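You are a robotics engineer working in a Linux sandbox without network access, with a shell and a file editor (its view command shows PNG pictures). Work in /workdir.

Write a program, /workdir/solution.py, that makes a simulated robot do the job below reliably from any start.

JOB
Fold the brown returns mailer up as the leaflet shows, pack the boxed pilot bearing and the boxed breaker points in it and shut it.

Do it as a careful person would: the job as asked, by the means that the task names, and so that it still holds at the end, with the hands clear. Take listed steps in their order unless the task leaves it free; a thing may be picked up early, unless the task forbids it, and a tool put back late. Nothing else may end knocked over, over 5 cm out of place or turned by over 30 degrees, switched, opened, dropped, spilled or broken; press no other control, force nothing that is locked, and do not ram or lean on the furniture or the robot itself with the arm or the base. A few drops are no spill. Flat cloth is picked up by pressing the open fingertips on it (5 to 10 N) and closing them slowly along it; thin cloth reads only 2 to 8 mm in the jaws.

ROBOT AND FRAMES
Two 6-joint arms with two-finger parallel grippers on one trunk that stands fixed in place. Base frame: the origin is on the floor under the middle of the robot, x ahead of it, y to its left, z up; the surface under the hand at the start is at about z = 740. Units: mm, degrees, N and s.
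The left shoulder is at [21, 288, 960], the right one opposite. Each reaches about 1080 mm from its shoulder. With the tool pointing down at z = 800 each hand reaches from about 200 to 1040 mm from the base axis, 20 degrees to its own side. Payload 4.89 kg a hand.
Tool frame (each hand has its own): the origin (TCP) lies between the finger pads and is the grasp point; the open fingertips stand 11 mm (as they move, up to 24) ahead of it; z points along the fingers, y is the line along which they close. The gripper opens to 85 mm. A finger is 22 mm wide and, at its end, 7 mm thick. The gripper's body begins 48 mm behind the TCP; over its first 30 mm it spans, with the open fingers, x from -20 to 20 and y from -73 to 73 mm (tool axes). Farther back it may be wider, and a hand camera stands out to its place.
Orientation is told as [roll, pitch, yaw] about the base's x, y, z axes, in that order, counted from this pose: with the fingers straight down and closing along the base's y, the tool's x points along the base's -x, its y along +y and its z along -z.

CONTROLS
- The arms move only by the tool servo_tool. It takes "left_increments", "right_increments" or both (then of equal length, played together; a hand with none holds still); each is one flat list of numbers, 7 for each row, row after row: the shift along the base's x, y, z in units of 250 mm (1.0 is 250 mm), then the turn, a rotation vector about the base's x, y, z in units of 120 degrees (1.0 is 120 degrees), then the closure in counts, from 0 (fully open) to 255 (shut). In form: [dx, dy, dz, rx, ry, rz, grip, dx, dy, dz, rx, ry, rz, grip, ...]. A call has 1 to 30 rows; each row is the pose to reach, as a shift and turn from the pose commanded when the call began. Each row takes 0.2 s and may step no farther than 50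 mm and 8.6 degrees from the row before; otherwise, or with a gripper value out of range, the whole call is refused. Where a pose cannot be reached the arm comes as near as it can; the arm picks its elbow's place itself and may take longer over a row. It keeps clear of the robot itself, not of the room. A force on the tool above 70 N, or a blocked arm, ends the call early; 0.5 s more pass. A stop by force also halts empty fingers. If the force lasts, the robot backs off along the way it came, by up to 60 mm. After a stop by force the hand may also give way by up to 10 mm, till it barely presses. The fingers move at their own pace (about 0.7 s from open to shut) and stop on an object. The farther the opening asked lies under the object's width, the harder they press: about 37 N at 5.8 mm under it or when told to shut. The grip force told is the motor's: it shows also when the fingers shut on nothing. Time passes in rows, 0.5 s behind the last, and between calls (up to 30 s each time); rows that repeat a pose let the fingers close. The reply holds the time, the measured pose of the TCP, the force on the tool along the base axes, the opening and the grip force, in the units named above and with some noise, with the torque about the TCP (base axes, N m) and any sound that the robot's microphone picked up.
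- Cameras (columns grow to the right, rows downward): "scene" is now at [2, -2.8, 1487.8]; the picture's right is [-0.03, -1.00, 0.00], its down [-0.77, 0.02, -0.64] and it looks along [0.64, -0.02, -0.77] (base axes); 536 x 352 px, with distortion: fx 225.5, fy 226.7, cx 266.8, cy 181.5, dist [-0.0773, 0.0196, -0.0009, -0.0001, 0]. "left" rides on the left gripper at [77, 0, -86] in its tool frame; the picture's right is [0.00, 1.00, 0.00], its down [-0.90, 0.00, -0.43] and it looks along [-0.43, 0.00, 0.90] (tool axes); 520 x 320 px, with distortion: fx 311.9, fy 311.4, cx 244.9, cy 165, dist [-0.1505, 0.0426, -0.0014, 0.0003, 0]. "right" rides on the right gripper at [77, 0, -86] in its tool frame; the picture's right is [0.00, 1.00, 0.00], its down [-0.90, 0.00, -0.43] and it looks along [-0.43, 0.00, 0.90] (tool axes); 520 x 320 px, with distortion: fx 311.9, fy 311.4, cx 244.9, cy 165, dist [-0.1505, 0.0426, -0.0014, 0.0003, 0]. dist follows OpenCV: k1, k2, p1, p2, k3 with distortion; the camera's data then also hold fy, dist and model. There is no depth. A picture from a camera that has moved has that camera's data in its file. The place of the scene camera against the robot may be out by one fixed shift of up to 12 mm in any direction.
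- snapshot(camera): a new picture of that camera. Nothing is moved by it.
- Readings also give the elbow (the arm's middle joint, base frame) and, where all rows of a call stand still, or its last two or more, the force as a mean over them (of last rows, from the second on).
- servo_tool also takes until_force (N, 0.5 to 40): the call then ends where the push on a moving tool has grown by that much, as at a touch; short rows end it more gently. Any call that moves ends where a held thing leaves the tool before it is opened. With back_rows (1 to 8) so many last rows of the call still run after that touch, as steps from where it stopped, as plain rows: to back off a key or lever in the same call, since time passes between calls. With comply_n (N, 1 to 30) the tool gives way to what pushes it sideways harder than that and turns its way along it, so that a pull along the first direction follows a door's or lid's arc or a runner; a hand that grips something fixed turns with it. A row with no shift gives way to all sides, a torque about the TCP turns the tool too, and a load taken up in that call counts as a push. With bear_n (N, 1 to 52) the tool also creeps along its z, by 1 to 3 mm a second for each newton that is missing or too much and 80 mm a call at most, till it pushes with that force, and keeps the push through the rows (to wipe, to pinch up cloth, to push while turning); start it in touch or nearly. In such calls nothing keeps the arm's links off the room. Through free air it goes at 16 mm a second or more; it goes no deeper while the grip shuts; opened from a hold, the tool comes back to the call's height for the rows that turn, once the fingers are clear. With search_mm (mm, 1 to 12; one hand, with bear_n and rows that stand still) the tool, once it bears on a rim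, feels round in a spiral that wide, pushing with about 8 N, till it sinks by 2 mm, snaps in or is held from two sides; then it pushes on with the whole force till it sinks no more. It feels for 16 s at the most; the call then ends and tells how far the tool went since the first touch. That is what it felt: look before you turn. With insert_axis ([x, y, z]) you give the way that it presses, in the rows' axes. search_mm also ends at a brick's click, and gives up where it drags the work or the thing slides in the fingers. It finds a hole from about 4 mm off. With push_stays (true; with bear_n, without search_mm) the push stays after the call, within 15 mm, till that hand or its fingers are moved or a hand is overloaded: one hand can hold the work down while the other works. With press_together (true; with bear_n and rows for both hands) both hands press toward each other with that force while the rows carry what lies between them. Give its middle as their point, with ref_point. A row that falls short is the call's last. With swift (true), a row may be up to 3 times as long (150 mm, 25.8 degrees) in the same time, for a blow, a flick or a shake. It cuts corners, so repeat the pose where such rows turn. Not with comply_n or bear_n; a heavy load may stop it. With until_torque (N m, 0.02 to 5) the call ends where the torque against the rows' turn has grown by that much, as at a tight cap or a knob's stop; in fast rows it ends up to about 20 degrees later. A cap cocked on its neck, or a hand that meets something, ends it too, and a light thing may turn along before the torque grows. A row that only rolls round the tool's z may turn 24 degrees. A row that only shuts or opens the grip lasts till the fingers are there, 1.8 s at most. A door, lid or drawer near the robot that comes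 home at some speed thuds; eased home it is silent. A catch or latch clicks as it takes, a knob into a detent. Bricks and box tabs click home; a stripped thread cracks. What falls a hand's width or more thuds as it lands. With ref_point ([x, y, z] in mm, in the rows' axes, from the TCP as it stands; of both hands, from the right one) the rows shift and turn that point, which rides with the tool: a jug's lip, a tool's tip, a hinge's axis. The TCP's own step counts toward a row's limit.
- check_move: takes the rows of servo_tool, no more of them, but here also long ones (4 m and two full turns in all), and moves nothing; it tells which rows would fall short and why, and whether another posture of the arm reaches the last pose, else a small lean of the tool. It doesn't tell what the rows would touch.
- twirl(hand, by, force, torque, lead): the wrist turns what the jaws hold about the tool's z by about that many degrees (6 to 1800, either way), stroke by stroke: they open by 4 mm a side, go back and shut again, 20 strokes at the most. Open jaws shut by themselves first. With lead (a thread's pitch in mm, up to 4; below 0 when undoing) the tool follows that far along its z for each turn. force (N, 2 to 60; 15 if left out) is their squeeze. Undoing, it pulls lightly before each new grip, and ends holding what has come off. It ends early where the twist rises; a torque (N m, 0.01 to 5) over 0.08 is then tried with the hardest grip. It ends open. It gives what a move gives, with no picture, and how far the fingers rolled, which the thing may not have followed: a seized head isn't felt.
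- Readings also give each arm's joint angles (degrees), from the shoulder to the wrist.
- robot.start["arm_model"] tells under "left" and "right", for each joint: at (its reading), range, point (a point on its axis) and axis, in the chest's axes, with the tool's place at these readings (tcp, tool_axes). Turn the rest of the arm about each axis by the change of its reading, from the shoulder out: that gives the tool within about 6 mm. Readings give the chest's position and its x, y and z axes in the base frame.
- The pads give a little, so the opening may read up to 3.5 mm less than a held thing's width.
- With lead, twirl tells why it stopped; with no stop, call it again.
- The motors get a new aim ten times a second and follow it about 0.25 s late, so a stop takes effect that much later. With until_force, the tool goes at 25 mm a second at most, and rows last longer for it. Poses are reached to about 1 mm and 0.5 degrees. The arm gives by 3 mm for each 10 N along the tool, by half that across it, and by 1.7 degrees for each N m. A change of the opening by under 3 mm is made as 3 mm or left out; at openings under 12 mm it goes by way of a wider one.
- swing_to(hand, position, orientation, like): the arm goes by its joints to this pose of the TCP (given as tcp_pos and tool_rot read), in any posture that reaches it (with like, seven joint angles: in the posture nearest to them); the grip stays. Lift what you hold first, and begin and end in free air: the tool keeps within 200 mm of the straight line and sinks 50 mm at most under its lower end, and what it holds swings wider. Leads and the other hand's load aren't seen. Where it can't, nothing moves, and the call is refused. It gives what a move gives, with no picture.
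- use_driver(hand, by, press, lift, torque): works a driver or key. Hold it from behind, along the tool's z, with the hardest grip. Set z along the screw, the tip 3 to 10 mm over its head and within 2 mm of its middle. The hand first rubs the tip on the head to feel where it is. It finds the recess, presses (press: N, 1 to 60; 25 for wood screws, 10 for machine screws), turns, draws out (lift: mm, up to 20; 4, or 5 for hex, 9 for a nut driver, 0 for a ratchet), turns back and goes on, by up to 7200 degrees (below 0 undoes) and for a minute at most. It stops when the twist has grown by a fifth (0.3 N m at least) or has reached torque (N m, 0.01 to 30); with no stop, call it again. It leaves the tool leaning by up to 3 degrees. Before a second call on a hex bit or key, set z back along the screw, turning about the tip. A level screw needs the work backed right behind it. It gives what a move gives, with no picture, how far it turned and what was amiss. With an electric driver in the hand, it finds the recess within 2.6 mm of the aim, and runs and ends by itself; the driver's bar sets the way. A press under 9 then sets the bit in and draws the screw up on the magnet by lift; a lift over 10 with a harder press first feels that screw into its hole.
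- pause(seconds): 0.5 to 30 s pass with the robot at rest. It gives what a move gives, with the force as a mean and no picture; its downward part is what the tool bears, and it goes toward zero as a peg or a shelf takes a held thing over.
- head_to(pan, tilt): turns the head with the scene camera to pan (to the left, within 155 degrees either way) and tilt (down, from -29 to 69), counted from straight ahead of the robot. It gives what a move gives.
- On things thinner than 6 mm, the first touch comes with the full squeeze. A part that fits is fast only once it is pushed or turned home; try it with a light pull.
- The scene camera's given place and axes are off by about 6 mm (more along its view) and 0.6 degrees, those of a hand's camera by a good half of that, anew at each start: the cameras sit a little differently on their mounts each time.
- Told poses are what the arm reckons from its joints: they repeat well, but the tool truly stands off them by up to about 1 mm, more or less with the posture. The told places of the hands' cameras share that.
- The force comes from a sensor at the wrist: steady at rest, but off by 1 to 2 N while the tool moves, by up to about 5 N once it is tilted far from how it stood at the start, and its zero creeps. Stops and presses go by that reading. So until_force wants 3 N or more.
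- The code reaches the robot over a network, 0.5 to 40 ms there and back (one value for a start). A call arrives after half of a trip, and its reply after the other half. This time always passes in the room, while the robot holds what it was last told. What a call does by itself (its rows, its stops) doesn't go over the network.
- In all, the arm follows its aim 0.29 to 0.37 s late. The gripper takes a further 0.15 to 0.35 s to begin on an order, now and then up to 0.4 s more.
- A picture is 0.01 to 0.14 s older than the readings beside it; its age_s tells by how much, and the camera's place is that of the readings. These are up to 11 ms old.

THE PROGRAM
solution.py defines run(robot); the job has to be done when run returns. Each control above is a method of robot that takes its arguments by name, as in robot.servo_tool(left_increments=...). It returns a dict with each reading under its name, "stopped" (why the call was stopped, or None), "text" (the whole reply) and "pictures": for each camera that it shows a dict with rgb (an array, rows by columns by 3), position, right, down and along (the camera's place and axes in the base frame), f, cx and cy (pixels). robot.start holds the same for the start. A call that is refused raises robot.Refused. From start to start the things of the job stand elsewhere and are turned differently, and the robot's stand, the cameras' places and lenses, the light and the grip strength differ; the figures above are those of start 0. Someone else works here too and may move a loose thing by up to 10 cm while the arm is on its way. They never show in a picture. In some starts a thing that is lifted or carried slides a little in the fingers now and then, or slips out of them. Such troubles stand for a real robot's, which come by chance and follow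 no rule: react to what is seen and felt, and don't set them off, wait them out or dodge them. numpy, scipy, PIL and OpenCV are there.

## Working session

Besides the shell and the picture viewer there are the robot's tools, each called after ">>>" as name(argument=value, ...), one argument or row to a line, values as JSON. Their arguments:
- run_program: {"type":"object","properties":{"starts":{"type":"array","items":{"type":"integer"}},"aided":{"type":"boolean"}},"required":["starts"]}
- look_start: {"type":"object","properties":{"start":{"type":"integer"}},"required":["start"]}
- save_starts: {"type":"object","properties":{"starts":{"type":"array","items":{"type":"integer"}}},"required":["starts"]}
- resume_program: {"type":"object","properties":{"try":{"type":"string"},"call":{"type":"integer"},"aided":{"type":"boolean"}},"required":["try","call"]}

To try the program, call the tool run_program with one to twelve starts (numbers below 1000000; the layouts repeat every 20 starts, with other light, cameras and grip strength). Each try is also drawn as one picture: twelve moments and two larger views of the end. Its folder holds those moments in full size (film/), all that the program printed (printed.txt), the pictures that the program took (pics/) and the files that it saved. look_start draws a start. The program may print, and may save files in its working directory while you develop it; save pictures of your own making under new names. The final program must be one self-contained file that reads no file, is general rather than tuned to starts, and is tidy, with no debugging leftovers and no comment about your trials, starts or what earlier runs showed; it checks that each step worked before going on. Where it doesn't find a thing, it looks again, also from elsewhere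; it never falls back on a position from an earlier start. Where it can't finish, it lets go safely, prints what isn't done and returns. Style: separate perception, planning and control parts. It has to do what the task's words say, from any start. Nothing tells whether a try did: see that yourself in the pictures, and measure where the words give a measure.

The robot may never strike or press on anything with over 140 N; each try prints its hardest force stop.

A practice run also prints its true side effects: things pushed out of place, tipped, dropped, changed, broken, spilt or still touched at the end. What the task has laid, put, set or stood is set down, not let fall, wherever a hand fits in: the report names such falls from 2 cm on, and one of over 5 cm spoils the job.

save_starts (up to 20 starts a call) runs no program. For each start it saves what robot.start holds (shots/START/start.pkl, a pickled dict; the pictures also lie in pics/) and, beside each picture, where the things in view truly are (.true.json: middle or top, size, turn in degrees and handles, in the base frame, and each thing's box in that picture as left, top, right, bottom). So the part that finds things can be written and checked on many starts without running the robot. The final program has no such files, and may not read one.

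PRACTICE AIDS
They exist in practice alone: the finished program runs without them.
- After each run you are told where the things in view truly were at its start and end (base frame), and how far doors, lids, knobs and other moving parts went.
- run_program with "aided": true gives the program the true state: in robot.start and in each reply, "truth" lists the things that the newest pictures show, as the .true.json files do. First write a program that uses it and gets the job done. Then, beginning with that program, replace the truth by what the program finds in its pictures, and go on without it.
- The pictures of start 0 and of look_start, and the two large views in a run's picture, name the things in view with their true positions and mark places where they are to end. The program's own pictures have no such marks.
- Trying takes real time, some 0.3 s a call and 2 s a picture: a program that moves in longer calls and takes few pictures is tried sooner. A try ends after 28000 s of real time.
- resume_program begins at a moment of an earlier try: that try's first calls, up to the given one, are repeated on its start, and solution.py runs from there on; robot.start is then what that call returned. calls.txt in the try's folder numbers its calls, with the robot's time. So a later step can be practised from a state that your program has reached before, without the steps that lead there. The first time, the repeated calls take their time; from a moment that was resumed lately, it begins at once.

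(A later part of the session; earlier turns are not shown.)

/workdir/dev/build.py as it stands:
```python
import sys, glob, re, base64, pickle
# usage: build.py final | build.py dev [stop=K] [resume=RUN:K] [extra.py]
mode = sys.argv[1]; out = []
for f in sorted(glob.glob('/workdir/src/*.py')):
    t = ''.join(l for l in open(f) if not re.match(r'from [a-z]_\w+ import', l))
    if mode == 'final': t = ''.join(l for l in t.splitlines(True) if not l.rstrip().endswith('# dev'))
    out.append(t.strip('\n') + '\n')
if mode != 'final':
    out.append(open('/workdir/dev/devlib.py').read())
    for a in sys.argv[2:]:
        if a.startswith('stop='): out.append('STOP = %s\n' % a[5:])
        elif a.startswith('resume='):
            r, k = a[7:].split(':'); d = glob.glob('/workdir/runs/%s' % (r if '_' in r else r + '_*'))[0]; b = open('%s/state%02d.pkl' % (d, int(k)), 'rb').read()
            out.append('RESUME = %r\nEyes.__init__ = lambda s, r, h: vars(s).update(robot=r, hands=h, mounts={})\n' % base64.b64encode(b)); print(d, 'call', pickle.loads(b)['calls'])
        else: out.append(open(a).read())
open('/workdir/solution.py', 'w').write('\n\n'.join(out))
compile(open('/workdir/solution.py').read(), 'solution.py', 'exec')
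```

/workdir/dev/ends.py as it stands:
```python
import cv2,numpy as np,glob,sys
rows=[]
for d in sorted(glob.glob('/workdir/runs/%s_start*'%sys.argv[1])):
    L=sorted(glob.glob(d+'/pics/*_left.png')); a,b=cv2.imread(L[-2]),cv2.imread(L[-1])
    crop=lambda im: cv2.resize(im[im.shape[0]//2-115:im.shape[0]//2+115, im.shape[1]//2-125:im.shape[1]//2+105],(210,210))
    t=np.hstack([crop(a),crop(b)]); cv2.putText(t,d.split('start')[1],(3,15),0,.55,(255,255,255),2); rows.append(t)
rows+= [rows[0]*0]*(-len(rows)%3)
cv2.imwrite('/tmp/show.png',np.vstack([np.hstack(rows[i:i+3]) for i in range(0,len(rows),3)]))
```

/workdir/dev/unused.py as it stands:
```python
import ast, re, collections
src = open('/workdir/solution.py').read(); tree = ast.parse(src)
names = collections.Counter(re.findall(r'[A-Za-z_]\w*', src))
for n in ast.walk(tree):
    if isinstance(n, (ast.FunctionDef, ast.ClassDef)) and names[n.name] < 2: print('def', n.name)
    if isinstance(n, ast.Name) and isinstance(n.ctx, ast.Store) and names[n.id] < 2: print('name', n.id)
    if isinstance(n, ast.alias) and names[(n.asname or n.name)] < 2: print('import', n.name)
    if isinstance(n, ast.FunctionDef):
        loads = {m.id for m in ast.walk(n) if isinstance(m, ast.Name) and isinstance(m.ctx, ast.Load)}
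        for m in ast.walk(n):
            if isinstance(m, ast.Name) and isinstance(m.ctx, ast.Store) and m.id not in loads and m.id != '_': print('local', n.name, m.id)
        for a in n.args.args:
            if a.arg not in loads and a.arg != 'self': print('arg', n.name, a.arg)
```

```bash
cd /workdir; cat src/e_job.py
```

```text
from c_plan import *  # dev
# ======================================================================================
# The job, step by step
# ======================================================================================

ATTEMPTS = 5
DOUBLE_WALL = 9.4  # what the jaws read on a rolled side
EDGE_STIFFNESS = 1.6  # N for each mm that a pad bites on a flap's edge
PAD_SWING = 0.14  # degrees of swing that shift the push on such a pad by a millimetre


class Job:
    """The state of the job and its steps.

    `mailer` is the mailer as last seen.  `holder` is the hand on its front wall, which grips it as at `held`.
    `cargo` gives, for a hand that carries a part, the pose in which it took the part and the part's width.
    `taken_half` is the half of the box in which the part packed last lies.
    """

    def __init__(self, robot):
        self.hands = Hands(robot)
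        self.eyes = Eyes(robot, self.hands)
        self.mailer = Mailer(Frame.flat(600, 0, TABLE, 0))
        self.springy = set()
        self.holder = self.held = self.table = None
        self.boxes, self.cargo, self.taken_half = {}, {}, None
        self.failures = 0

    def steps(self):
        return [
            ("find the mailer and the parts", self.survey),
            ("make room", self.make_room),
            ("raise the front wall", self.raise_front),
            ("raise the back wall", self.raise_back),
            ("fold the left ears in", lambda: self.fold_ears("left")),
            ("fold the right ears in", lambda: self.fold_ears("right")),
            ("roll the right side in", lambda: self.roll_side("right")),
            ("roll the left side in", lambda: self.roll_side("left")),
            *[(f"pack the {part.name}", lambda part=part: self.pack(part)) for part in PARTS],
            ("fold the right wing in", lambda: self.fold_wing("right")),
            ("fold the left wing in", lambda: self.fold_wing("left")),
            ("fold the tuck flap over", self.fold_tuck),
            ("tuck the lid in", self.shut_lid),
        ]

    def run(self):
        steps = self.steps()
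        for index, (name, step) in enumerate(steps):
            if checkpoint(self, index, name): continue  # dev
            if not self.attempt(name, step):
                self.withdraw("left", "right")
                print("Not done:", "; ".join(name for name, _ in steps[index:]))
                return
        print("The mailer is folded, packed and shut.")

    def attempt(self, name, step):
        for self.failures in range(ATTEMPTS):
            try:
                if self.failures and self.table:
                    self.look(*self.free)
                step()
                return True
            except (Trouble, self.hands.robot.Refused) as trouble:
                print(f"Could not {name}: {trouble}")
                st(self, 'TROUBLE %s' % trouble)  # dev
                self.withdraw(*self.free)
        return False

    @property
    def free(self):
        return [hand for hand in SIDES if hand != self.holder]

    # ---- looking -----------------------------------------------------------------------

    def look(self, *cameras, shapes=()):
        """Bring the mailer up to date from the scene camera and these; `shapes` are others that it may have."""
        pictures = self.eyes.take("scene", *cameras)
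        found = locate_mailer(self.mailer, pictures, sorted(self.springy), shapes)
        if found is None:
            log('  NOT FOUND'); seen(self, pictures)  # dev
            self.withdraw(*self.free)
            pictures = self.eyes.take("scene", *self.free)
            found = locate_mailer(self.mailer, pictures, sorted(self.springy), shapes, shift=204.0, swing=90.0)
            self.mailer = found or self.mailer
            raise Trouble("the mailer had to be sought")
        self.mailer = found
        seen(self, pictures)  # dev
        return pictures

    def watch(self, *hands, shapes=(), bearing=FRONT_CORNER):
        self.hands.move({hand: [watch_pose(self.mailer, hand, bearing)] for hand in hands}, settle=1)
        return self.look(*hands, shapes=shapes)

    def sprung(self, name, top):
        """The shapes to reckon with for a crease that may have been bent before."""
        return bends(name, range(0, top + 1, 5)) if name in self.springy else ()

    def note(self, angles, springy=True):
        """Record where creases should now stand, and whether they are free to spring about."""
        self.mailer = self.mailer.folded(angles)
        self.springy = self.springy | set(angles) if springy else self.springy - set(angles)

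    def seek(self, part, pictures):
        for picture in pictures:
            box = find_part(part, picture, self.mailer)
            if box:
                seen_part(part, box, picture)  # dev
                return box
        return None

    def find(self, part):
        """Find a part on the table: with the scene camera, or else from over either side."""
        box = self.seek(part, self.eyes.take("scene"))
        for x, distance in ((640, 470), (720, 420), (540, 420)):
            if box is None:
                views = {h: [view_pose(vec(x, s * 340, TABLE), -EX, 25, distance)] for h, s in SIDES.items()}
                self.hands.move(views, settle=1)
                box = self.seek(part, self.eyes.take("left", "right", "scene"))
        expect(box, f"the {part.name} is not to be seen")
        return box

    # ---- holding -----------------------------------------------------------------------

    def gripping(self, hand, thickness=CARD):
        return abs(self.hands.width(hand) - thickness) < 1.5 + 0.05 * thickness

    def locked(self, side):
        return self.mailer.angle(side + " inner") > 80

    def hold(self, hand, angle):
        """Have this hand hold the front wall at `angle`, taking it over from the other one if need be."""
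        hands = self.hands
        if self.holder and not self.gripping(self.holder):
            self.let_go()
        if self.holder == OTHER[hand]:
            self.bend_front(85)
            grip = front_grip(self.mailer, hand, 85, 30)
            hands.go(hand, grip.backed(60).moved(30 * EZ), grip.backed(45))
            hands.enter(hand, grip)
            hands.jaws(SHUT, hand)
            expect(self.gripping(hand), "the front wall was missed")
            self.let_go()
            self.take_front(hand, 85)
        elif self.holder is None:
            self.watch("left", "right", shapes=self.sprung("front", 95))
            self.grip_front(hand, np.clip(self.mailer.angle("front") + 12, 50, 90))
        self.bend_front(angle)

    def grip_front(self, hand, angle):
        grip = front_grip(self.mailer, hand, angle, 50)
        self.hands.go(hand, grip.backed(40).moved(30 * EZ), grip.backed(40))
        self.hands.enter(hand, grip)
        self.hands.jaws(SHUT, hand)
        expect(self.gripping(hand), "the front wall was missed")
        self.take_front(hand, angle)

    def grip_side(self, hand):
        grip = side_grip(self.mailer, hand, 30)
        self.hands.go(hand, grip.backed(60).moved(30 * EZ), grip.backed(45))
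        self.hands.enter(hand, grip)
        self.hands.jaws(SHUT, hand)
        expect(self.gripping(hand, DOUBLE_WALL), "the side wall was missed")

    def take_front(self, hand, angle):
        self.holder, self.held = hand, self.mailer
        self.note({"front": angle}, springy=False)
        st(self, 'holding')  # dev

    def bend_front(self, angle):
        if abs(angle - self.mailer.angle("front")) > 1:
            angles = sweep(self.mailer.angle("front"), angle, 7)
            self.hands.go(self.holder, *[front_grip(self.held, self.holder, a) for a in angles])
            self.note({"front": angle}, springy=False)

    def carry(self, x):
        """Slide the mailer by its front wall to lie straight, `x` ahead of the robot."""
        goal = self.mailer.placed(x, 0, 0)
        if not self.mailer.frame.near(goal.frame, 10, 3):
            grip = self.mailer.frame.local(self.held.frame.origin)
            self.held = goal.placed(*goal.frame.place(grip)[:2], self.held.frame.yaw - self.mailer.frame.yaw)
            self.mailer = goal
            self.hands.go(self.holder, front_grip(self.held, self.holder, goal.angle("front")), step=12, twist=4)
            expect(self.gripping(self.holder), "the front wall slipped out")

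    def let_go(self):
        if self.holder:
            hand, self.holder = self.holder, None
            self.hands.jaws(26, hand)
            self.hands.go(hand, self.hands.pose[hand].backed(65))
            if not any(map(self.locked, SIDES)):
                self.note({"front": 45})

    def pin(self):
        """Pin the mailer to the table by its right wall.  The fingertips creep there, so each step pins anew."""
        pin = rim_pin(self.mailer, "right")
        self.hands.go("right", pin.backed(110), pin.backed(60), pin.moved(15 * EZ))
        self.hands.go("right", pin.moved(-19 * EZ), step=10, settle=1)
        st(self, 'pinned')  # dev
        self.check_pin()

    def check_pin(self):
        expect(self.hands.force("right")[2] > 15, "the side wall is not under the fingertips")

    def unpin(self):
        """Lift both hands off the pinned mailer."""
        hands, pin = self.hands, rim_pin(self.mailer, "right")
        hands.move({"left": [hands.pose["left"].moved(80 * EZ)], "right": [pin.moved(10 * EZ), pin.backed(80)]})

    def withdraw(self, *hands):
        """Open these hands and take them straight back and up, whatever they were doing."""
        for hand in hands:
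            try:
                if hand == self.holder:
                    self.let_go()
                if hand in self.cargo:
                    self.put_back(hand)
                pose = self.hands.pose[hand]
                if pose.position[2] < TABLE + 260:
                    pose = pose.opened(min(85.0, self.hands.width(hand) + 14))
                    self.hands.go(hand, pose, pose, pose.backed(30), step=10)
                    pose = pose.backed(80)
                    self.hands.go(hand, pose, pose.moved(max(0, TABLE + 260 - pose.position[2]) * EZ))
                self.hands.go(hand, watch_pose(self.mailer, hand))
            except (Trouble, self.hands.robot.Refused) as trouble:
                print(f"The {hand} hand was held up: {trouble}")

    # ---- getting ready -----------------------------------------------------------------

    def survey(self):
        """Find the flat mailer, and calibrate the cameras on it."""
        self.eyes.mounts.update({camera: np.zeros(6) for camera in CAMERAS})
        self.eyes.table = None
        first = self.eyes.take("scene", *(SIDES if self.failures else ()))
        before = fit_mailer(search_mailer(self.mailer, first, 240.0, 180.0), first[:1])
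        expect(agreement(before, first[:1]) > 0.2, "the mailer is not to be seen")
        self.mailer, pictures = before, []
        for views in zip(*[survey_poses(before, hand) for hand in SIDES]):
            self.hands.move({hand: [view] for hand, view in zip(SIDES, views)}, settle=2)
            pictures += self.eyes.take(*SIDES)
        scene = self.eyes.take("scene")
        expect(fit_mailer(before, scene).frame.near(before.frame, 4, 1.5), "the mailer was moved")
        self.mailer = calibrate(before, pictures, scene[0])
        seen(self, pictures + scene); log('      mounts', {k: v.round(1).tolist() for k, v in self.eyes.mounts.items()})  # dev
        expect(all(agreement(self.mailer, [picture]) > 0.6 for picture in pictures + scene), "the views do not agree")
        self.table = self.eyes.table = map_table(scene[0], self.mailer)
        self.boxes = {part: self.seek(part, scene + pictures) or self.find(part) for part in PARTS}
        log('      table', self.table.front, self.table.back, stations(self.table))  # dev

    def make_room(self):
        """Set any part that lies in the way of the folding aside."""
        hands, area = self.hands, work_area(self.mailer, self.table)

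        def in_the_way(part):
            return area[tuple(grid_cell(self.boxes[part].frame.origin))] < 45

        for part in filter(in_the_way, PARTS):
            others = [box for other, box in self.boxes.items() if other is not part]
            spot = parking_spot(self.boxes[part], area, self.table, others)
            expect(spot is not None, "there is no room")
            hand, box = self.pick(part)
            down = hands.pose[hand].moved((spot - box.frame.origin) * [1, 1, 0])
            hands.go(hand, hands.pose[hand].moved(18 * EZ), down.moved(18 * EZ), step=20)
            self.set_down(hand, down, 16)
            hands.go(hand, hands.pose[hand].backed(130), settle=1)
            self.boxes[part] = self.seek(part, self.eyes.take(hand)) or self.find(part)
            expect(not in_the_way(part), f"the {part.name} is still in the way")

    def straighten(self):
        """Slide the flat mailer under two fingertips to where it is folded."""
        hands, x = self.hands, stations(self.table)[0]
        for _ in range(9):
            aimed = self.mailer
            hands.move({hand: [drag_pose(aimed, hand, 80)] for hand in SIDES}, settle=1)
            self.look("left", "right")
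            if self.mailer.frame.near(aimed.placed(x, 0, 0).frame, 15, 5):
                return
            if self.mailer.frame.near(aimed.frame, 30, 15):
                hands.move({hand: [drag_pose(self.mailer, hand, 8)] for hand in SIDES})
                hands.move({hand: [drag_pose(self.mailer, hand, -4)] for hand in SIDES}, step=6, settle=1)
                st(self, 'pressed')  # dev
                pressed = self.mailer
                self.look("left", "right")
                if self.mailer.frame.near(pressed.frame, 15, 8):
                    self.mailer, stroke = drag_stroke(pressed, x)
                    paths = {hand: [drag_pose(mailer, hand, -4) for mailer in stroke] for hand in SIDES}
                    hands.move(paths, step=14, settle=1, until_force=40.0)
                    st(self, 'dragged')  # dev
                hands.move({hand: [hands.pose[hand].backed(30)] for hand in SIDES})
        raise Trouble("the mailer does not come straight")

    # ---- folding -----------------------------------------------------------------------

    def lift_edge(self, hand, lift, push):
        """Press a pad against a flat flap's edge with `push` newtons, and raise the flap by it.

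        A pad that bears with one corner slips off, so it is first swung till it feels the push near its middle.
        """
        hands, lever, deeper, swing = self.hands, lift.spot - lift.bite.position, 0.0, 0.0
        hands.go(hand, lift.beside.moved(20 * EZ))
        hands.go(hand, lift.beside, step=8, settle=2)
        idle_force, idle_torque = hands.force(hand), hands.torque(hand, lever)
        for _ in range(7):
            bite = deeper, swing
            hands.go(hand, *lift.corrected([lift.bite], *bite), step=5, settle=2)
            missing = push - (hands.force(hand) - idle_force) @ lift.outward
< truncated lines 306-387 >
...p(0, 96, 6)])
        st(self, 'wall up')  # dev
        self.note({"back": 96, ear: 0})
        self.bend_front(60)
        self.let_go()
        hands.go("right", hands.pose["right"].moved(vec(0, -130, 30)), watch_pose(mailer, "right"))
        expect(self.gripping("left"), "the back ear slipped out")

    def fold_ears(self, side):
        hands = self.hands
        self.hold(OTHER[side], 75)
        self.carry(stations(self.table)[2])
        self.watch(side)
        for wall in ("back", "front"):
            push, leave = ear_push(self.mailer, side, wall)
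            hands.go(side, push[0].moved(vec(0, SIDES[side] * 40, 40)), push[0])
            hands.go(side, *push[1:], step=14, settle=6)
            st(self, wall + ' ear')  # dev
            hands.go(side, *leave, step=25)
            self.note({f"{side} {wall} ear": 86}, springy=False)
        self.nudge_back(side)
        pictures = self.watch(side, bearing=REAR_CORNER)
        for ear in (side + " back ear", side + " front ear"):
            expect(best_shape(self.mailer, bends(ear, (20, 0, -25)), pictures).angle(ear) > 50, f"the {ear} sticks out")

    def nudge_back(self, hand):
        """Nudge the back wall upright: its ears stand too high for the side flaps while it leans."""
        hands, nudge = self.hands, wall_nudge(self.mailer, hand)
        hands.go(hand, nudge[0].moved(vec(0, SIDES[hand] * 30, 30)), *nudge[:2])
        hands.go(hand, nudge[2], step=8, settle=1)
        hands.go(hand, *nudge[3:], step=20)
        self.note({"back": 92})
        hands.go(hand, hands.pose[hand].moved(vec(0, SIDES[hand] * 20, 90)))

    def roll_side(self, side):
        hands, clicks = self.hands, self.hands.clicks
        if self.holder != OTHER[side] or self.failures:
            self.hold(OTHER[side], 90)
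            self.watch(side, shapes=side_shapes(side) if self.failures else ())
        if self.mailer.angle("back") < 85:
            self.nudge_back(side)
            self.watch(side, bearing=REAR_CORNER)
        if not self.locked(side):
            self.double_side(side)
        for along in (0, -22, 15):
            rim = rim_pose(self.mailer, side, along)
            hands.go(side, rim.moved(14 * EZ), settle=2)
            hands.go(side, rim.moved(-11 * EZ), step=4, settle=2)
            st(self, 'rim')  # dev
            hands.go(side, rim.moved(14 * EZ))
            if hands.clicks > clicks:
                break
        hands.go(side, rim.moved(70 * EZ), rim.moved(vec(-40, SIDES[side] * 50, 130)))
        if hands.clicks == clicks:
            self.watch(side, shapes=side_shapes(side))
            expect(self.locked(side), "the tabs did not catch")
        walls = ("front", "back", *[f"{side} {name}" for name in ("front ear", "back ear", "outer", "top", "inner")])
        self.note(dict.fromkeys(walls, 90), springy=False)

    def double_side(self, side):
        """Roll a side flap over the ears and squeeze it double."""
        hands, roll = self.hands, side_roll(self.mailer, side)
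        if self.mailer.angle(side + " top") < 40:
            self.raise_side(side, roll)
            approach = roll.spread
        else:
            hands.go(side, *roll.gather[:2])
            approach = roll.gather[2:]
        self.note(side_shape(side, 50, 53, 30))
        hands.go(side, *approach, *roll.astride, step=6, twist=5)
        st(self, 'astride')  # dev
        hands.go(side, *roll.squeeze, settle=4)
        st(self, 'squeezed')  # dev
        doubled = self.gripping(side, DOUBLE_WALL)
        hands.go(side, *roll.leave)
        expect(doubled, "the side did not fold double")
        self.note(side_shape(side, 90, 90, 90))

    def raise_side(self, side, roll):
        """Tip the mailer to get a finger under a side flap, and push the flap up and over."""
        hands, holder = self.hands, OTHER[side]
        wall, tip = (90, 7) if self.locked(holder) else (60, 10)
        hands.move({holder: [front_grip(tipped(self.held, side, tip), holder, wall)], side: roll.beside}, step=30)
        hands.go(side, *roll.under, step=15)
        st(self, 'under')  # dev
        hands.move({holder: [front_grip(self.held, holder, max(wall, 80))], side: roll.start}, step=10)
        hands.move({holder: [front_grip(self.held, holder, 90)], side: roll.over})
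        self.note({"front": 90}, springy=False)
        self.note(side_shape(side, 48, 25, 0))
        st(self, 'over')  # dev

    # ---- packing -----------------------------------------------------------------------

    def close_in(self, part, hand):
        """Bring the open jaws just over a part, following it if it is moved; returns its place."""
        hands, box = self.hands, self.boxes[part]
        for _ in range(6):
            if cramped(self.mailer, box):
                self.draw_out(hand, box)
                box = self.find(part)
                continue
            hover = part_grip(box, hand).opened(85.0).backed(120)
            high = max(0.0, hands.pose[hand].position[2] - hover.position[2])
            hands.go(hand, hover.moved(min(high, 140) * EZ), hover, settle=1)
            aimed, box = box, self.seek(part, self.eyes.take(hand))
            if box is None:
                hands.go(hand, hover.backed(140))
                box = self.find(part)
            if box.frame.near(aimed.frame, 25, 360):
                hands.go(hand, part_grip(box, hand).backed(box.size[2] + 12), settle=1)
                close = self.seek(part, self.eyes.take(hand))
                if close and close.frame.near(box.frame, 7, 12, 90):
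                    return box
        raise Trouble(f"the {part.name} does not stay in view")

    def draw_out(self, hand, box):
        """Slide a part on the table away from the folded box."""
        expect(self.mailer.outside(box.frame.origin) > 0, "the part does not lie on the table")
        self.slide(hand, *part_drag(self.mailer, box, hand))
        self.withdraw(hand)
        self.look(hand)

    def slide(self, hand, top, shift):
        """Press the shut fingertips on a part at `top`, and take it along by `shift`."""
        hands = self.hands
        hands.go(hand, top.backed(130), top.backed(50), settle=1)
        expect(not hands.feel(hand, top.backed(-12), 4.0), "the fingertips found no part")
        expect(hands.pose[hand].position[2] < top.position[2] + 15, "something was in the way")
        pressed = hands.pose[hand].moved(-2 * EZ)
        hands.go(hand, pressed, pressed.moved(shift), step=3, settle=1)
        st(self, 'slid')  # dev
        hands.go(hand, hands.pose[hand].backed(130))

    def pick(self, part):
        """Grip a part where it lies, with the hand on its side; returns that hand and the part's place."""
        hands, hand = self.hands, "left" if self.boxes[part].frame.origin[1] > 0 else "right"
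        self.boxes[part] = box = self.close_in(part, hand)
        hands.enter(hand, part_grip(box, hand))
        hands.jaws(SHUT, hand)
        st(self, 'picked')  # dev
        expect(self.gripping(hand, box.size[1] - 1), f"the {part.name} was missed")
        self.cargo[hand] = hands.pose[hand], box.size[1]
        return hand, box

    def carrying(self, hand):
        return self.gripping(hand, self.cargo[hand][1] - 1)

    def set_down(self, hand, pose, play):
        """Lower the carried part to `pose`, or till it bears, and open the jaws by `play`."""
        hands = self.hands
        expect(self.carrying(hand), "the part slipped out")
        hands.feel(hand, pose, 5.0)
        st(self, 'down')  # dev
        hands.go(hand, hands.pose[hand].opened(self.cargo.pop(hand)[1] + play), settle=3)
        hands.go(hand, hands.pose[hand].backed(25), step=12)

    def put_back(self, hand):
        """Return the carried part, if it is still in the jaws, to where it was taken from."""
        if self.carrying(hand):
            pose, taken = self.hands.pose[hand], self.cargo[hand][0]
            high = pose.backed(max(0.0, TABLE + 130 - pose.position[2]))
            self.hands.go(hand, high, taken.backed(high.position[2] - taken.position[2]), taken.backed(25), step=25)
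            self.set_down(hand, taken, 16)
        self.cargo.pop(hand, None)

    def pack(self, part):
        self.let_go()
        self.watch("left", "right")
        box = self.peek(part, "left") if self.failures else None
        if box is None:
            self.boxes[part] = self.find(part)
            box = self.peek(part, self.put_in(part))
        expect(box, f"the {part.name} is not in the box")
        half = "left" if self.mailer.frame.local(box.frame.origin)[1] > 0 else "right"
        if stowing_shift(self.mailer, box, alone=not self.taken_half).any():
            self.stow(half, box)
            box = self.peek(part, half)
            expect(box and not stowing_shift(self.mailer, box).any(), f"the {part.name} lies in the lid's way")
        self.taken_half = half

    def peek(self, part, first):
        """Look into the box, with the other hand too if need be; returns the part's place if it lies there."""
        for hand in (first, OTHER[first]):
            self.hands.go(hand, peek_pose(self.mailer, hand), settle=1)
            box = self.seek(part, self.look(hand)[::-1])
            self.hands.go(hand, watch_pose(self.mailer, hand))
            if box and self.mailer.outside(box.frame.origin) < -8:
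                return box
        return None

    def put_in(self, part):
        hands = self.hands
        hand, box = self.pick(part)
        side, width = self.taken_half or hand, box.size[1]
        rest = part_rest(self.mailer, side, width)
        gate = Pose(self.mailer.frame.at(-25, SIDES[hand] * 230, 115), rest.axes, SHUT)
        hands.go(hand, hands.pose[hand].backed(60), gate, step=30, settle=1)
        expect(self.carrying(hand), "the part slipped out")
        self.look(OTHER[hand])
        rest = part_rest(self.mailer, side, width)
        hands.go(hand, rest.backed(95).moved(-20 * self.mailer.frame.axes[:, 0]), rest.backed(82), step=30)
        hands.enter(hand, rest.backed(37))
        self.set_down(hand, rest, 7)
        hands.go(hand, rest.opened(width + 7).backed(110), step=15)
        hands.go(hand, hands.pose[hand].moved(vec(-40, 0, 40)))
        return hand

    def stow(self, hand, box):
        """Slide a part within the box, while the other hand holds the box."""
        top, shift = part_top(self.mailer, box), stowing_shift(self.mailer, box, alone=not self.taken_half)
        self.grip_side(OTHER[hand])
        self.slide(hand, top, 1.3 * shift)
        self.withdraw(OTHER[hand])

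    # ---- shutting ----------------------------------------------------------------------

    def fold_wing(self, side):
        hands, holder, wing = self.hands, OTHER[side], side + " wing"
        self.grip_side(holder)
        push, leave = wing_push(self.mailer, side)
        hands.go(side, push[0].moved(vec(-60, SIDES[side] * 50, 60)), push[0])
        hands.go(side, *push[1:], step=14, settle=5)
        st(self, 'wing')  # dev
        hands.go(side, *leave, step=25)
        self.note({wing: 86})
        hands.jaws(28, holder)
        hands.move({holder: [hands.pose[holder].backed(70)], side: [hands.pose[side].moved(vec(-40, 0, 40))]})
        pictures = self.watch("left", "right")
        expect(best_shape(self.mailer, bends(wing, (30, 0)), pictures).angle(wing) > 50, f"the {wing} sticks out")

    def fold_tuck(self):
        """Fold the tuck flap well over, swinging the lid backward to keep the hand high."""
        hands, mailer = self.hands, self.mailer
        if mailer.angle("tuck") < 30:
            self.pin()
            grip = tuck_grip(mailer, "left", 0, 0, 36)
            hands.go("left", grip.backed(110), grip.backed(60))
            hands.go("left", grip, step=10)
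            hands.jaws(SHUT, "left")
            expect(self.gripping("left"), "the tuck flap was missed")
            hands.go("left", *[tuck_grip(mailer, "left", -40 * a / 112, a) for a in sweep(0, 112, 10)])
            self.note({"tuck": 55, "lid": -2})
            st(self, 'tuck')  # dev
            hands.go("left", *[tuck_grip(mailer, "left", -40 + 45 * s, 112 - 57 * s) for s in sweep(0, 1, 0.15)])
            hands.jaws(40, "left")
            hands.go("left", hands.pose["left"].backed(55))
            self.unpin()
        self.watch("left", "right", shapes=bends("tuck", (15, 0)))
        expect(self.mailer.angle("tuck") > 30, "the tuck flap sprang back")

    def shut_lid(self):
        """Tuck the lid in and press it home."""
        hands = self.hands
        if self.failures:
            self.watch("left", "right", shapes=bends("lid", range(0, 91, 5)))
        self.pin()
        home = lid_home(self.mailer, "left")
        if self.mailer.angle("lid") < 65:
            self.lower_lid()
        else:
            hands.go("left", home[0].moved(110 * EZ), home[0].moved(20 * EZ))
        self.note(dict.fromkeys(("lid", "tuck", "left wing", "right wing"), 90), springy=False)
        for pose in home:
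            hands.go("left", pose, step=8, twist=4, settle=1)
            st(self, 'home')  # dev
            if np.linalg.norm(hands.force("left")) > 25:
                break
        hands.wait(6)
        hands.go("left", hands.pose["left"].moved(15 * EZ), step=4)
        self.unpin()
        self.watch("left", "right", shapes=bends("lid", range(0, 86, 5)), bearing=REAR_CORNER)
        expect(self.mailer.angle("lid") > 84, "the lid did not stay shut")

    def lower_lid(self):
        """Take the ridge of lid and tuck flap between the jaws, and steer the flap in behind the front wall."""
        hands, (push, clasp) = self.hands, lid_catch(self.mailer, "left")
        hands.go("left", push[0].moved(85 * EZ), push[0].moved(30 * EZ))
        hands.go("left", push[0], step=10)
        for pose in push[1:]:
            hands.go("left", pose, step=4, twist=3)
            self.check_pin()
        # The jaws lag behind the arm, and would come down past the flap's edge if they closed on the way.
        hands.jaws(clasp[0].opening, "left")
        st(self, 'closed')  # dev
        hands.go("left", *clasp, step=4, twist=3, settle=1)
        self.note({"tuck": 60, "lid": 25})
        st(self, 'caught')  # dev
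        self.check_pin()
        courses = (lid_steer(self.mailer, "left", extra) for extra in (0, 8, 14))
        expect(any(map(self.steer_tuck, courses)), "the tuck flap is stuck")

    def steer_tuck(self, poses):
        """Lower the pinched ridge; False, and back at the first pose, if the tuck flap lands on the rim."""
        for index, pose in enumerate(poses):
            self.hands.go("left", pose, step=8, twist=4, settle=1)
            st(self, 'steer')  # dev
            if np.linalg.norm(self.hands.force("left")) > 12:
                self.hands.go("left", *poses[index::-1], step=8, twist=4)
                return False
        return True


def run(robot):
    robot = Counted(robot)  # dev
    Job(robot).run()
```

```bash
cd /workdir; grep -nE "TROUBLE|lies at|slid|--- place|picked|STOP|stopped|NOT FOUND" runs/099_start263/log.txt | cut -c1-220; cat runs/099_start263/printed.txt | head -30
```

```text
7:  picked    t325 L[0,0,0] w52.1 R[0,0,-1] w85.0 back=90 front=90 Lfe=89 Linner=85 Louter=90 Ltop=94 Rbe=89 Rfe=89 Rinner=85 Router=90 Rtop=94 | 570 -1 741 y-1 t0
8:--- place blue -28 153 90 8
12:  lies at [-28. 153.   9.] 179.0 0 cramped True
13:  !! stopped in row 13 (left hand): the force on the tool changed by as much as was asked; the commanded pose now lies on the row's line, as far along as the tool got
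14:  slid      t354 L[-2,-2,4] w0.0 R[0,0,-1] w85.0 | 570 -1 741 y-1 t0
20:  picked    t370 L[0,0,0] w52.1 R[0,0,0] w85.0 | 570 -1 741 y-1 t0
21:--- place blue 0 120 90 8
25:  lies at [ -0. 122.   9.] 88.0 0 cramped True
26:  !! stopped in row 13 (left hand): the force on the tool changed by as much as was asked; the commanded pose now lies on the row's line, as far along as the tool got
27:  slid      t401 L[-1,-3,4] w0.0 R[0,0,0] w85.0 | 570 -1 741 y-1 t0
33:  picked    t418 L[0,0,0] w52.1 R[0,0,0] w85.0 | 570 -1 741 y-1 t0
34:--- place blue 40 130 135 60
38:  lies at [ 35. 136.   9.] 40.0 0 cramped True
39:  !! stopped in row 13 (left hand): the force on the tool changed by as much as was asked; the commanded pose now lies on the row's line, as far along as the tool got
40:  slid      t445 L[-1,-3,5] w0.0 R[0,-1,-1] w85.0 | 571 -4 741 y-2 t0
46:  picked    t461 L[-1,0,0] w52.1 R[0,0,-1] w85.0 | 571 -4 741 y-2 t0
47:--- place blue -84 30 180 8
51:  lies at [-84.  29.   9.] 88.0 0 cramped True
52:  !! stopped in row 13 (left hand): the force on the tool changed by as much as was asked; the commanded pose now lies on the row's line, as far along as the tool got
53:  slid      t500 L[1,-3,5] w0.0 R[1,0,0] w85.0 | 571 -4 741 y-2 t0
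59:  picked    t517 L[0,0,2] w52.1 R[0,0,-1] w85.0 | 571 -4 741 y-2 t0
60:--- place blue -75 112 135 8
64:  lies at [-76. 112.   9.] 41.0 0 cramped True
65:  !! stopped in row 13 (left hand): the force on the tool changed by as much as was asked; the commanded pose now lies on the row's line, as far along as the tool got
66:  slid      t546 L[-1,-3,5] w0.0 R[0,0,-1] w85.0 | 571 -4 741 y-2 t0
72:  picked    t562 L[0,0,0] w52.1 R[0,0,-1] w85.0 | 571 -4 741 y-2 t0
73:--- place blue -10 125 180 70
77:  lies at [-10. 125.   9.] 84.0 0 cramped True
78:  !! stopped in row 13 (left hand): the force on the tool changed by as much as was asked; the commanded pose now lies on the row's line, as far along as the tool got
79:  slid      t592 L[-2,-3,5] w0.0 R[0,0,-1] w85.0 | 571 -4 741 y-2 t0
85:  picked    t609 L[0,0,0] w52.1 R[0,0,-1] w85.0 | 571 -4 741 y-2 t0
93:  picked    t634 L[0,0,-1] w85.0 R[0,0,0] w36.0 | 571 -4 741 y-2 t0
94:--- place yellow -10 -112 180 70
98:  lies at [  -9. -110.    9.] -4.0 0 cramped True
99:  !! stopped in row 13 (right hand): the force on the tool changed by as much as was asked; the commanded pose now lies on the row's line, as far along as the tool got
100:  slid      t665 L[0,1,0] w85.0 R[1,3,5] w0.0 | 571 -4 741 y-2 t0
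106:  picked    t681 L[0,1,-1] w85.0 R[0,0,0] w36.0 | 571 -4 741 y-2 t0
107:--- place yellow 0 -122 -90 8
111:  lies at [  -1. -121.    9.] 86.0 0 cramped True
112:  !! stopped in row 13 (right hand): the force on the tool changed by as much as was asked; the commanded pose now lies on the row's line, as far along as the tool got
113:  slid      t711 L[0,1,0] w85.0 R[2,3,5] w0.0 | 571 -4 741 y-2 t0
119:  picked    t726 L[-1,1,-1] w85.0 R[0,0,1] w36.0 | 571 -4 741 y-2 t0
120:--- place yellow -76 -20 -90 70
124:  lies at [-77. -17.   9.] 87.0 0 cramped True
125:  !! stopped in row 13 (right hand): the force on the tool changed by as much as was asked; the commanded pose now lies on the row's line, as far along as the tool got
126:  slid      t764 L[0,0,-1] w85.0 R[1,2,5] w0.0 | 571 -4 741 y-2 t0
132:  picked    t784 L[0,0,0] w85.0 R[1,0,0] w36.0 Lbe=89 | 571 -4 741 y-2 t0
133:--- place yellow -20 -135 -135 60
137:  lies at [ -18. -133.    9.] 42.0 0 cramped True
138:  !! stopped in row 13 (right hand): the force on the tool changed by as much as was asked; the commanded pose now lies on the row's line, as far along as the tool got
139:  slid      t811 L[-1,0,0] w85.0 R[2,2,6] w0.0 | 571 -4 741 y-2 t0
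145:  picked    t826 L[0,0,-1] w85.0 R[0,0,0] w36.0 | 571 -4 741 y-2 t0
146:--- place yellow 75 -180 -90 8
150:  lies at [  76. -177.    9.] 86.0 0 cramped True
151:  !! stopped in row 13 (right hand): the force on the tool changed by as much as was asked; the commanded pose now lies on the row's line, as far along as the tool got
152:  slid      t851 L[0,0,-1] w85.0 R[2,3,5] w0.0 | 571 -4 741 y-2 t0
158:  picked    t868 L[0,0,-1] w85.0 R[0,0,1] w36.0 | 571 -4 741 y-2 t0
The mailer is folded, packed and shut.
```

View /workdir/runs/099_start263/film.png

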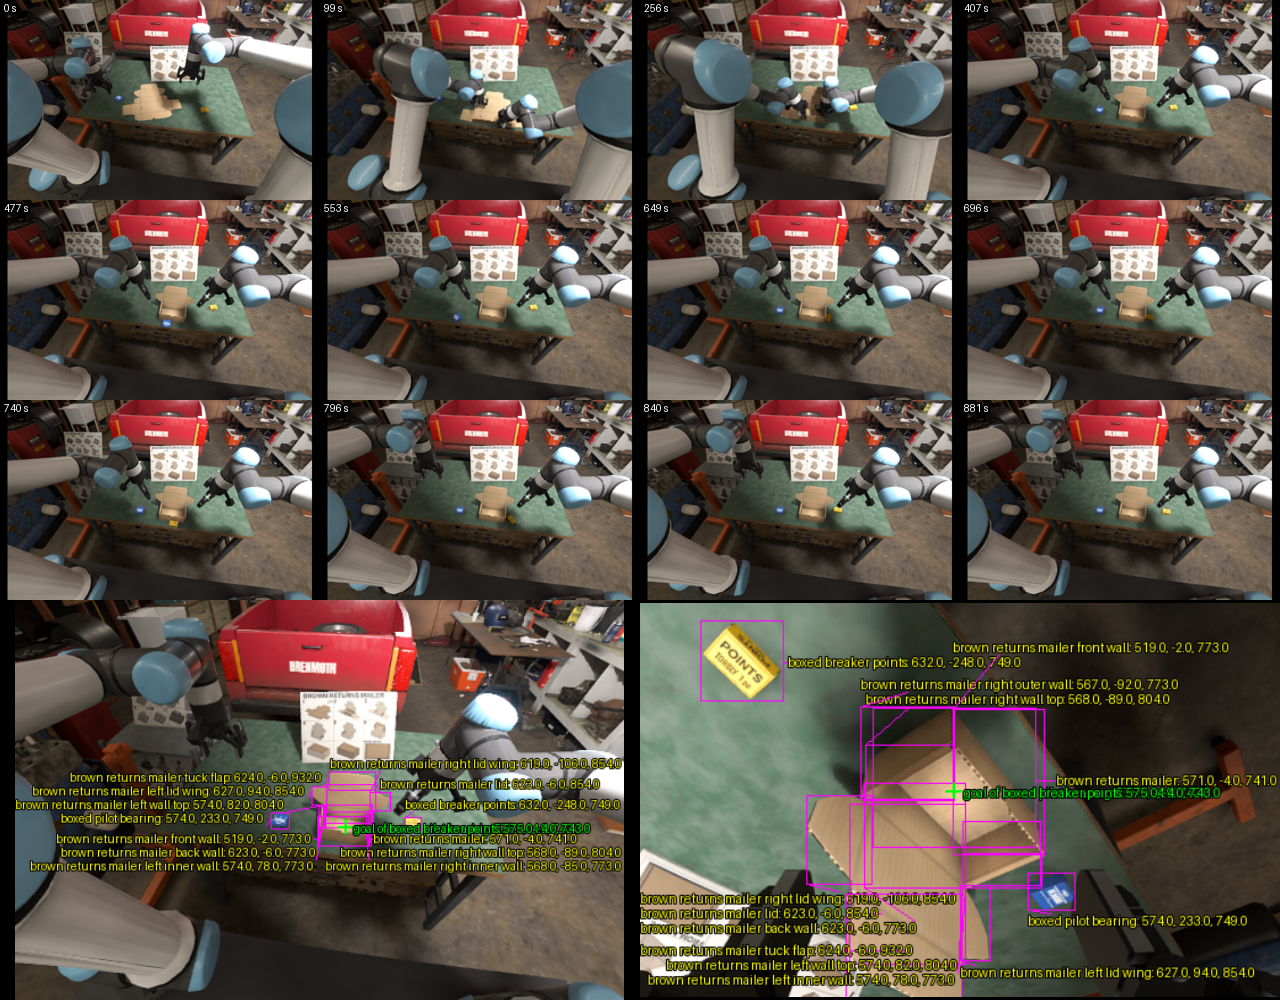

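```bash
cd /workdir; cat dev/x_drop.py; python3 dev/build.py dev resume=096_start263:8 dev/x_drop.py; python3 dev/ends.py 098
```

```text
DROPS = [(-18, -52, 0), (-14, 44, 0)]
_enter = Hands.enter
def _drop(self, hand, pose):
    J = JOB[0]
    if hand in J.cargo and DROPS and J.mailer.outside(pose.position) < 0:
        x, y, _ = DROPS.pop(0)
        p = Pose(J.mailer.frame.at(x, y, 100), side_axes(J.mailer, hand, 0), 0.0)
        self.go(hand, p, settle=1); self.jaws(60, hand); self.jaws(0, hand)
        self.go(hand, pose.backed(45)); log('DROPPED')
    _enter(self, hand, pose)
Hands.enter = _drop
JOB = []
_init = Job.__init__
def _i(self, r): _init(self, r); JOB.append(self)
Job.__init__ = _i
_ck = checkpoint
def checkpoint(J, i, n):
    r = _ck(J, i, n); vars(J).setdefault('taken_half', None); return r
/workdir/runs/096_start263 call 175
```

View /tmp/show.png

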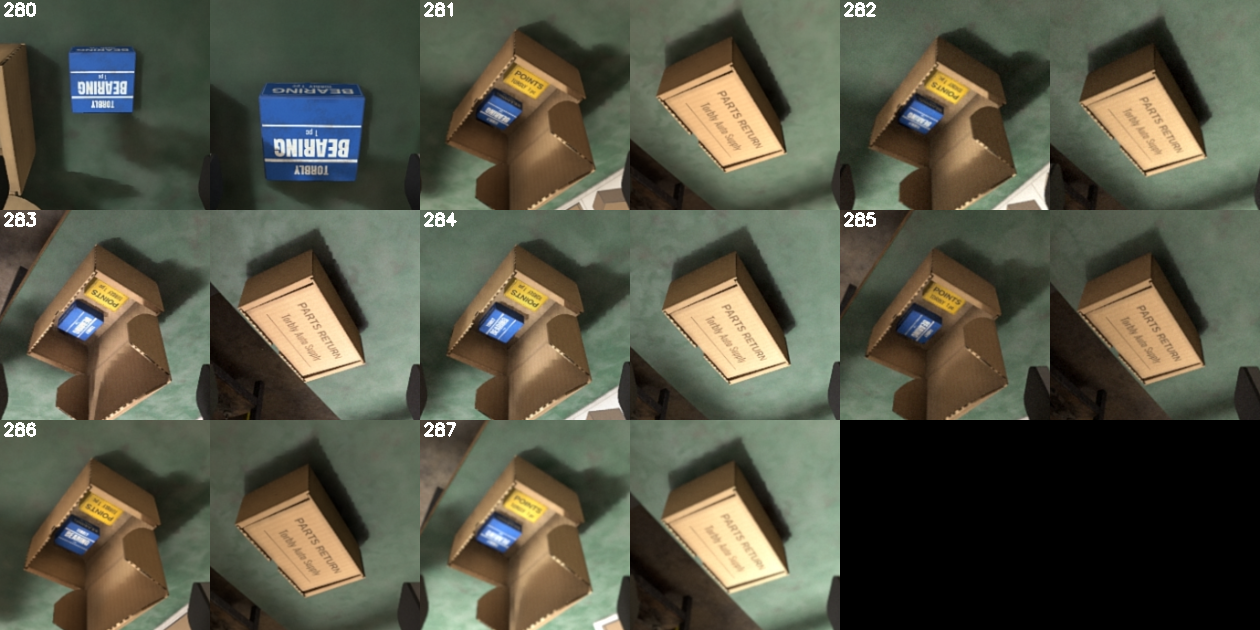

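>>> resume_program(
  try="096_start263",
  call=175,
  aided=true,
)

```text
start 263: the program ran to its end; ended at 540 s after 151 calls; force stops 0; side effects: rb bearing was dropped, not set down; rb points was dropped, not set down; boxed pilot bearing was let fall 6 cm into its place; boxed breaker points was let fall 6 cm into its place; picture: runs/100_start263/film.png
truly, at the start (base frame, mm): brown returns mailer middle [626.0, 154.0, 741.0], turned -73.0 degrees; boxed pilot bearing middle [664.0, 433.0, 749.0], turned -121.0 degrees; brown returns mailer inside top [630.0, 155.0, 743.0], turned -73.0 degrees; boxed breaker points middle [645.0, -235.0, 749.0], turned 106.0 degrees; brown returns mailer left inner wall middle [571.0, 334.0, 741.0], turned to -0.0 degrees (shut 90.0, open 0.0); brown returns mailer left wall top middle [581.0, 302.0, 741.0], turned to -0.0 degrees (shut 90.0, open 0.0); brown returns mailer right inner wall middle [681.0, -27.0, 741.0], turned to -0.0 degrees (shut 90.0, open 0.0); brown returns mailer left outer wall middle [591.0, 269.0, 741.0], turned to -0.0 degrees (shut 90.0, open 0.0); brown returns mailer right front ear middle [579.0, 27.0, 741.0], turned to -0.0 degrees (shut 90.0, open 0.0); brown returns mailer right wall top middle [671.0, 6.0, 741.0], turned to -0.0 degrees (shut 90.0, open 0.0); brown returns mailer left front ear middle [517.0, 233.0, 741.0], turned to -0.0 degrees (shut 90.0, open 0.0); brown returns mailer right outer wall middle [661.0, 39.0, 741.0], turned to -0.0 degrees (shut 90.0, open 0.0); brown returns mailer left back ear middle [673.0, 281.0, 741.0], turned to 0.0 degrees (shut 90.0, open 0.0); brown returns mailer right back ear middle [735.0, 75.0, 741.0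], turned to 0.0 degrees (shut 90.0, open 0.0); brown returns mailer front wall middle [547.0, 130.0, 741.0], turned to 0.0 degrees (shut 90.0, open 0.0); brown returns mailer left lid wing middle [754.0, 298.0, 741.0], turned to 0.0 degrees (shut 90.0, open 0.0)
truly, at the end (base frame, mm): brown returns mailer left wall top middle [578.0, 90.0, 804.0], turned to 91.3 degrees (shut 90.0, open 0.0); brown returns mailer right wall top middle [568.0, -80.0, 804.0], turned to 91.4 degrees (shut 90.0, open 0.0); brown returns mailer left lid wing middle [579.0, 81.0, 779.0], turned to 90.4 degrees (shut 90.0, open 0.0); brown returns mailer right lid wing middle [570.0, -71.0, 779.0], turned to 92.3 degrees (shut 90.0, open 0.0); brown returns mailer left outer wall middle [578.0, 93.0, 773.0], turned to 89.6 degrees (shut 90.0, open 0.0); brown returns mailer right outer wall middle [567.0, -84.0, 773.0], turned to 89.6 degrees (shut 90.0, open 0.0); brown returns mailer left inner wall middle [577.0, 86.0, 774.0], turned to 88.1 degrees (shut 90.0, open 0.0); brown returns mailer right inner wall middle [568.0, -77.0, 774.0], turned to 88.0 degrees (shut 90.0, open 0.0); brown returns mailer lid middle [573.0, 5.0, 802.0], turned to 91.5 degrees (shut 90.0, open 0.0); brown returns mailer back wall middle [623.0, 2.0, 773.0], turned to 91.1 degrees (shut 90.0, open 0.0); brown returns mailer front wall middle [521.0, 8.0, 773.0], turned to 89.2 degrees (shut 90.0, open 0.0); mailer leaflet middle [1055.0, 26.0, 873.0], turned -80.0 degrees
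truly, parts that move: brown returns mailer left inner wall turns from 90 (shut) to 0 (open) degrees: -0 at the start, -0 to 88.1 on the way, 88.1 at the end; brown returns mailer left wall top turns from 90 (shut) to 0 (open) degrees: -0 at the start, -0 to 94.4 on the way, 91.3 at the end; brown returns mailer right inner wall turns from 90 (shut) to 0 (open) degrees: -0 at the start, -0 to 88 on the way, 88 at the end; brown returns mailer left outer wall turns from 90 (shut) to 0 (open) degrees: -0 at the start, -0 to 90 on the way, 89.6 at the end; brown returns mailer right front ear turns from 90 (shut) to 0 (open) degrees: -0 at the start, -0 to 89.4 on the way, 89.4 at the end; brown returns mailer right wall top turns from 90 (shut) to 0 (open) degrees: -0 at the start, -0 to 94.1 on the way, 91.4 at the end; brown returns mailer left front ear turns from 90 (shut) to 0 (open) degrees: -0 at the start, -0 to 89.4 on the way, 89.4 at the end; brown returns mailer right outer wall turns from 90 (shut) to 0 (open) degrees: -0 at the start, -0 to 90.4 on the way, 89.6 at the end
Could not pack the boxed pilot bearing: the part slipped out
Could not pack the boxed breaker points: the part slipped out
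The mailer is folded, packed and shut.
```

```bash
cd /workdir; grep -nE "TROUBLE|DROPPED|slid|picked|NOT FOUND" runs/100_start263/log.txt | cut -c1-200; python3 dev/build.py final; python3 dev/unused.py; awk 'length>120' solution.py; wc -l solution.py; cp solution.py dev/final_101.py; cp -r src dev/src_101; grep -n "dev\b" solution.py | head
```

```text
7:  picked    t326 L[-1,0,2] w52.1 R[0,0,-1] w85.0 back=90 front=90 Lbe=89 Lfe=89 Linner=85 Louter=90 Ltop=94 Rinner=85 Router=90 Rtop=94 | 570 -1 741 y-1 t0
10:DROPPED
12:  TROUBLE the part slipped out t340 L[-1,1,0] w0.0 R[0,0,0] w85.0 | 570 -1 741 y-1 t0
21:  slid      t368 L[2,2,0] w9.4 R[-3,-3,6] w0.0 lid=-5 Rfe=89 | 570 0 741 y-1 t0
31:  picked    t390 L[0,0,0] w84.7 R[0,0,0] w36.0 lid=-2 | 570 0 741 y-1 t0
34:DROPPED
36:  TROUBLE the part slipped out t406 L[0,1,-1] w84.7 R[0,0,-1] w0.0 | 570 0 741 y-1 t0
local search_mailer row
local search_mailer row
1913 solution.py
```

>>> run_program(
  starts=[280],
)

```text
start 280: the program ran to its end; ended at 483 s after 287 calls; force stops 0; side effects: none; picture: runs/101_start280/film.png
truly, at the start (base frame, mm): brown returns mailer middle [596.0, -83.0, 741.0], turned -93.0 degrees; boxed pilot bearing middle [669.0, 228.0, 749.0], turned -128.0 degrees; brown returns mailer inside top [600.0, -83.0, 743.0], turned -93.0 degrees; boxed breaker points middle [590.0, -372.0, 749.0], turned -87.0 degrees; brown returns mailer left inner wall middle [606.0, 106.0, 741.0], turned to -0.0 degrees (shut 90.0, open 0.0); brown returns mailer right inner wall middle [586.0, -271.0, 741.0], turned to -0.0 degrees (shut 90.0, open 0.0); brown returns mailer left wall top middle [604.0, 72.0, 741.0], turned to -0.0 degrees (shut 90.0, open 0.0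); brown returns mailer right wall top middle [587.0, -237.0, 741.0], turned to -0.0 degrees (shut 90.0, open 0.0); brown returns mailer left outer wall middle [602.0, 37.0, 741.0], turned to -0.0 degrees (shut 90.0, open 0.0); brown returns mailer right outer wall middle [589.0, -202.0, 741.0], turned to -0.0 degrees (shut 90.0, open 0.0); brown returns mailer left front ear middle [520.0, 29.0, 741.0], turned to -0.0 degrees (shut 90.0, open 0.0); brown returns mailer right front ear middle [508.0, -186.0, 741.0], turned to -0.0 degrees (shut 90.0, open 0.0); brown returns mailer left back ear middle [683.0, 20.0, 741.0], turned to 0.0 degrees (shut 90.0, open 0.0); brown returns mailer right back ear middle [671.0, -194.0, 741.0], turned to 0.0 degrees (shut 90.0, open 0.0); brown returns mailer left lid wing middle [765.0, 9.0, 741.0], turned to 0.0 degrees (shut 90.0, open 0.0); brown returns mailer right lid wing middle [754.0, -191.0, 741.0], turned to 0.0 degrees (shut 90.0, open 0.0)
truly, at the end (base frame, mm): brown returns mailer right wall top middle [571.0, -81.0, 804.0], turned to 92.4 degrees (shut 90.0, open 0.0); brown returns mailer left wall top middle [566.0, 89.0, 804.0], turned to 90.7 degrees (shut 90.0, open 0.0); brown returns mailer right lid wing middle [573.0, -73.0, 779.0], turned to 89.4 degrees (shut 90.0, open 0.0); brown returns mailer left lid wing middle [568.0, 81.0, 779.0], turned to 90.0 degrees (shut 90.0, open 0.0); brown returns mailer right outer wall middle [571.0, -84.0, 773.0], turned to 89.6 degrees (shut 90.0, open 0.0); brown returns mailer left outer wall middle [566.0, 93.0, 773.0], turned to 89.6 degrees (shut 90.0, open 0.0); brown returns mailer right inner wall middle [571.0, -77.0, 774.0], turned to 86.9 degrees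 (shut 90.0, open 0.0); brown returns mailer left inner wall middle [566.0, 85.0, 774.0], turned to 88.6 degrees (shut 90.0, open 0.0); brown returns mailer lid middle [569.0, 4.0, 802.0], turned to 91.5 degrees (shut 90.0, open 0.0); brown returns mailer back wall middle [620.0, 6.0, 773.0], turned to 91.1 degrees (shut 90.0, open 0.0); brown returns mailer front wall middle [517.0, 2.0, 773.0], turned to 89.3 degrees (shut 90.0, open 0.0); mailer leaflet middle [1004.0, 77.0, 873.0], turned -75.0 degrees
truly, parts that move: brown returns mailer left inner wall turns from 90 (shut) to 0 (open) degrees: -0 at the start, -0 to 109.5 on the way, 88.6 at the end; brown returns mailer right inner wall turns from 90 (shut) to 0 (open) degrees: -0 at the start, -0 to 110 on the way, 86.9 at the end; brown returns mailer left wall top turns from 90 (shut) to 0 (open) degrees: -0 at the start, -0 to 98.1 on the way, 90.7 at the end; brown returns mailer right wall top turns from 90 (shut) to 0 (open) degrees: -0 at the start, -0 to 98.9 on the way, 92.4 at the end; brown returns mailer left outer wall turns from 90 (shut) to 0 (open) degrees: -0 at the start, -0 to 90.4 on the way, 89.6 at the end; brown returns mailer right outer wall turns from 90 (shut) to 0 (open) degrees: -0 at the start, -1 to 90.4 on the way, 89.6 at the end; brown returns mailer left front ear turns from 90 (shut) to 0 (open) degrees: -0 at the start, -0 to 171.7 on the way, 89.4 at the end; brown returns mailer right front ear turns from 90 (shut) to 0 (open) degrees: -0 at the start, -0 to 169.4 on the way, 89.5 at the end
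The mailer is folded, packed and shut.
```

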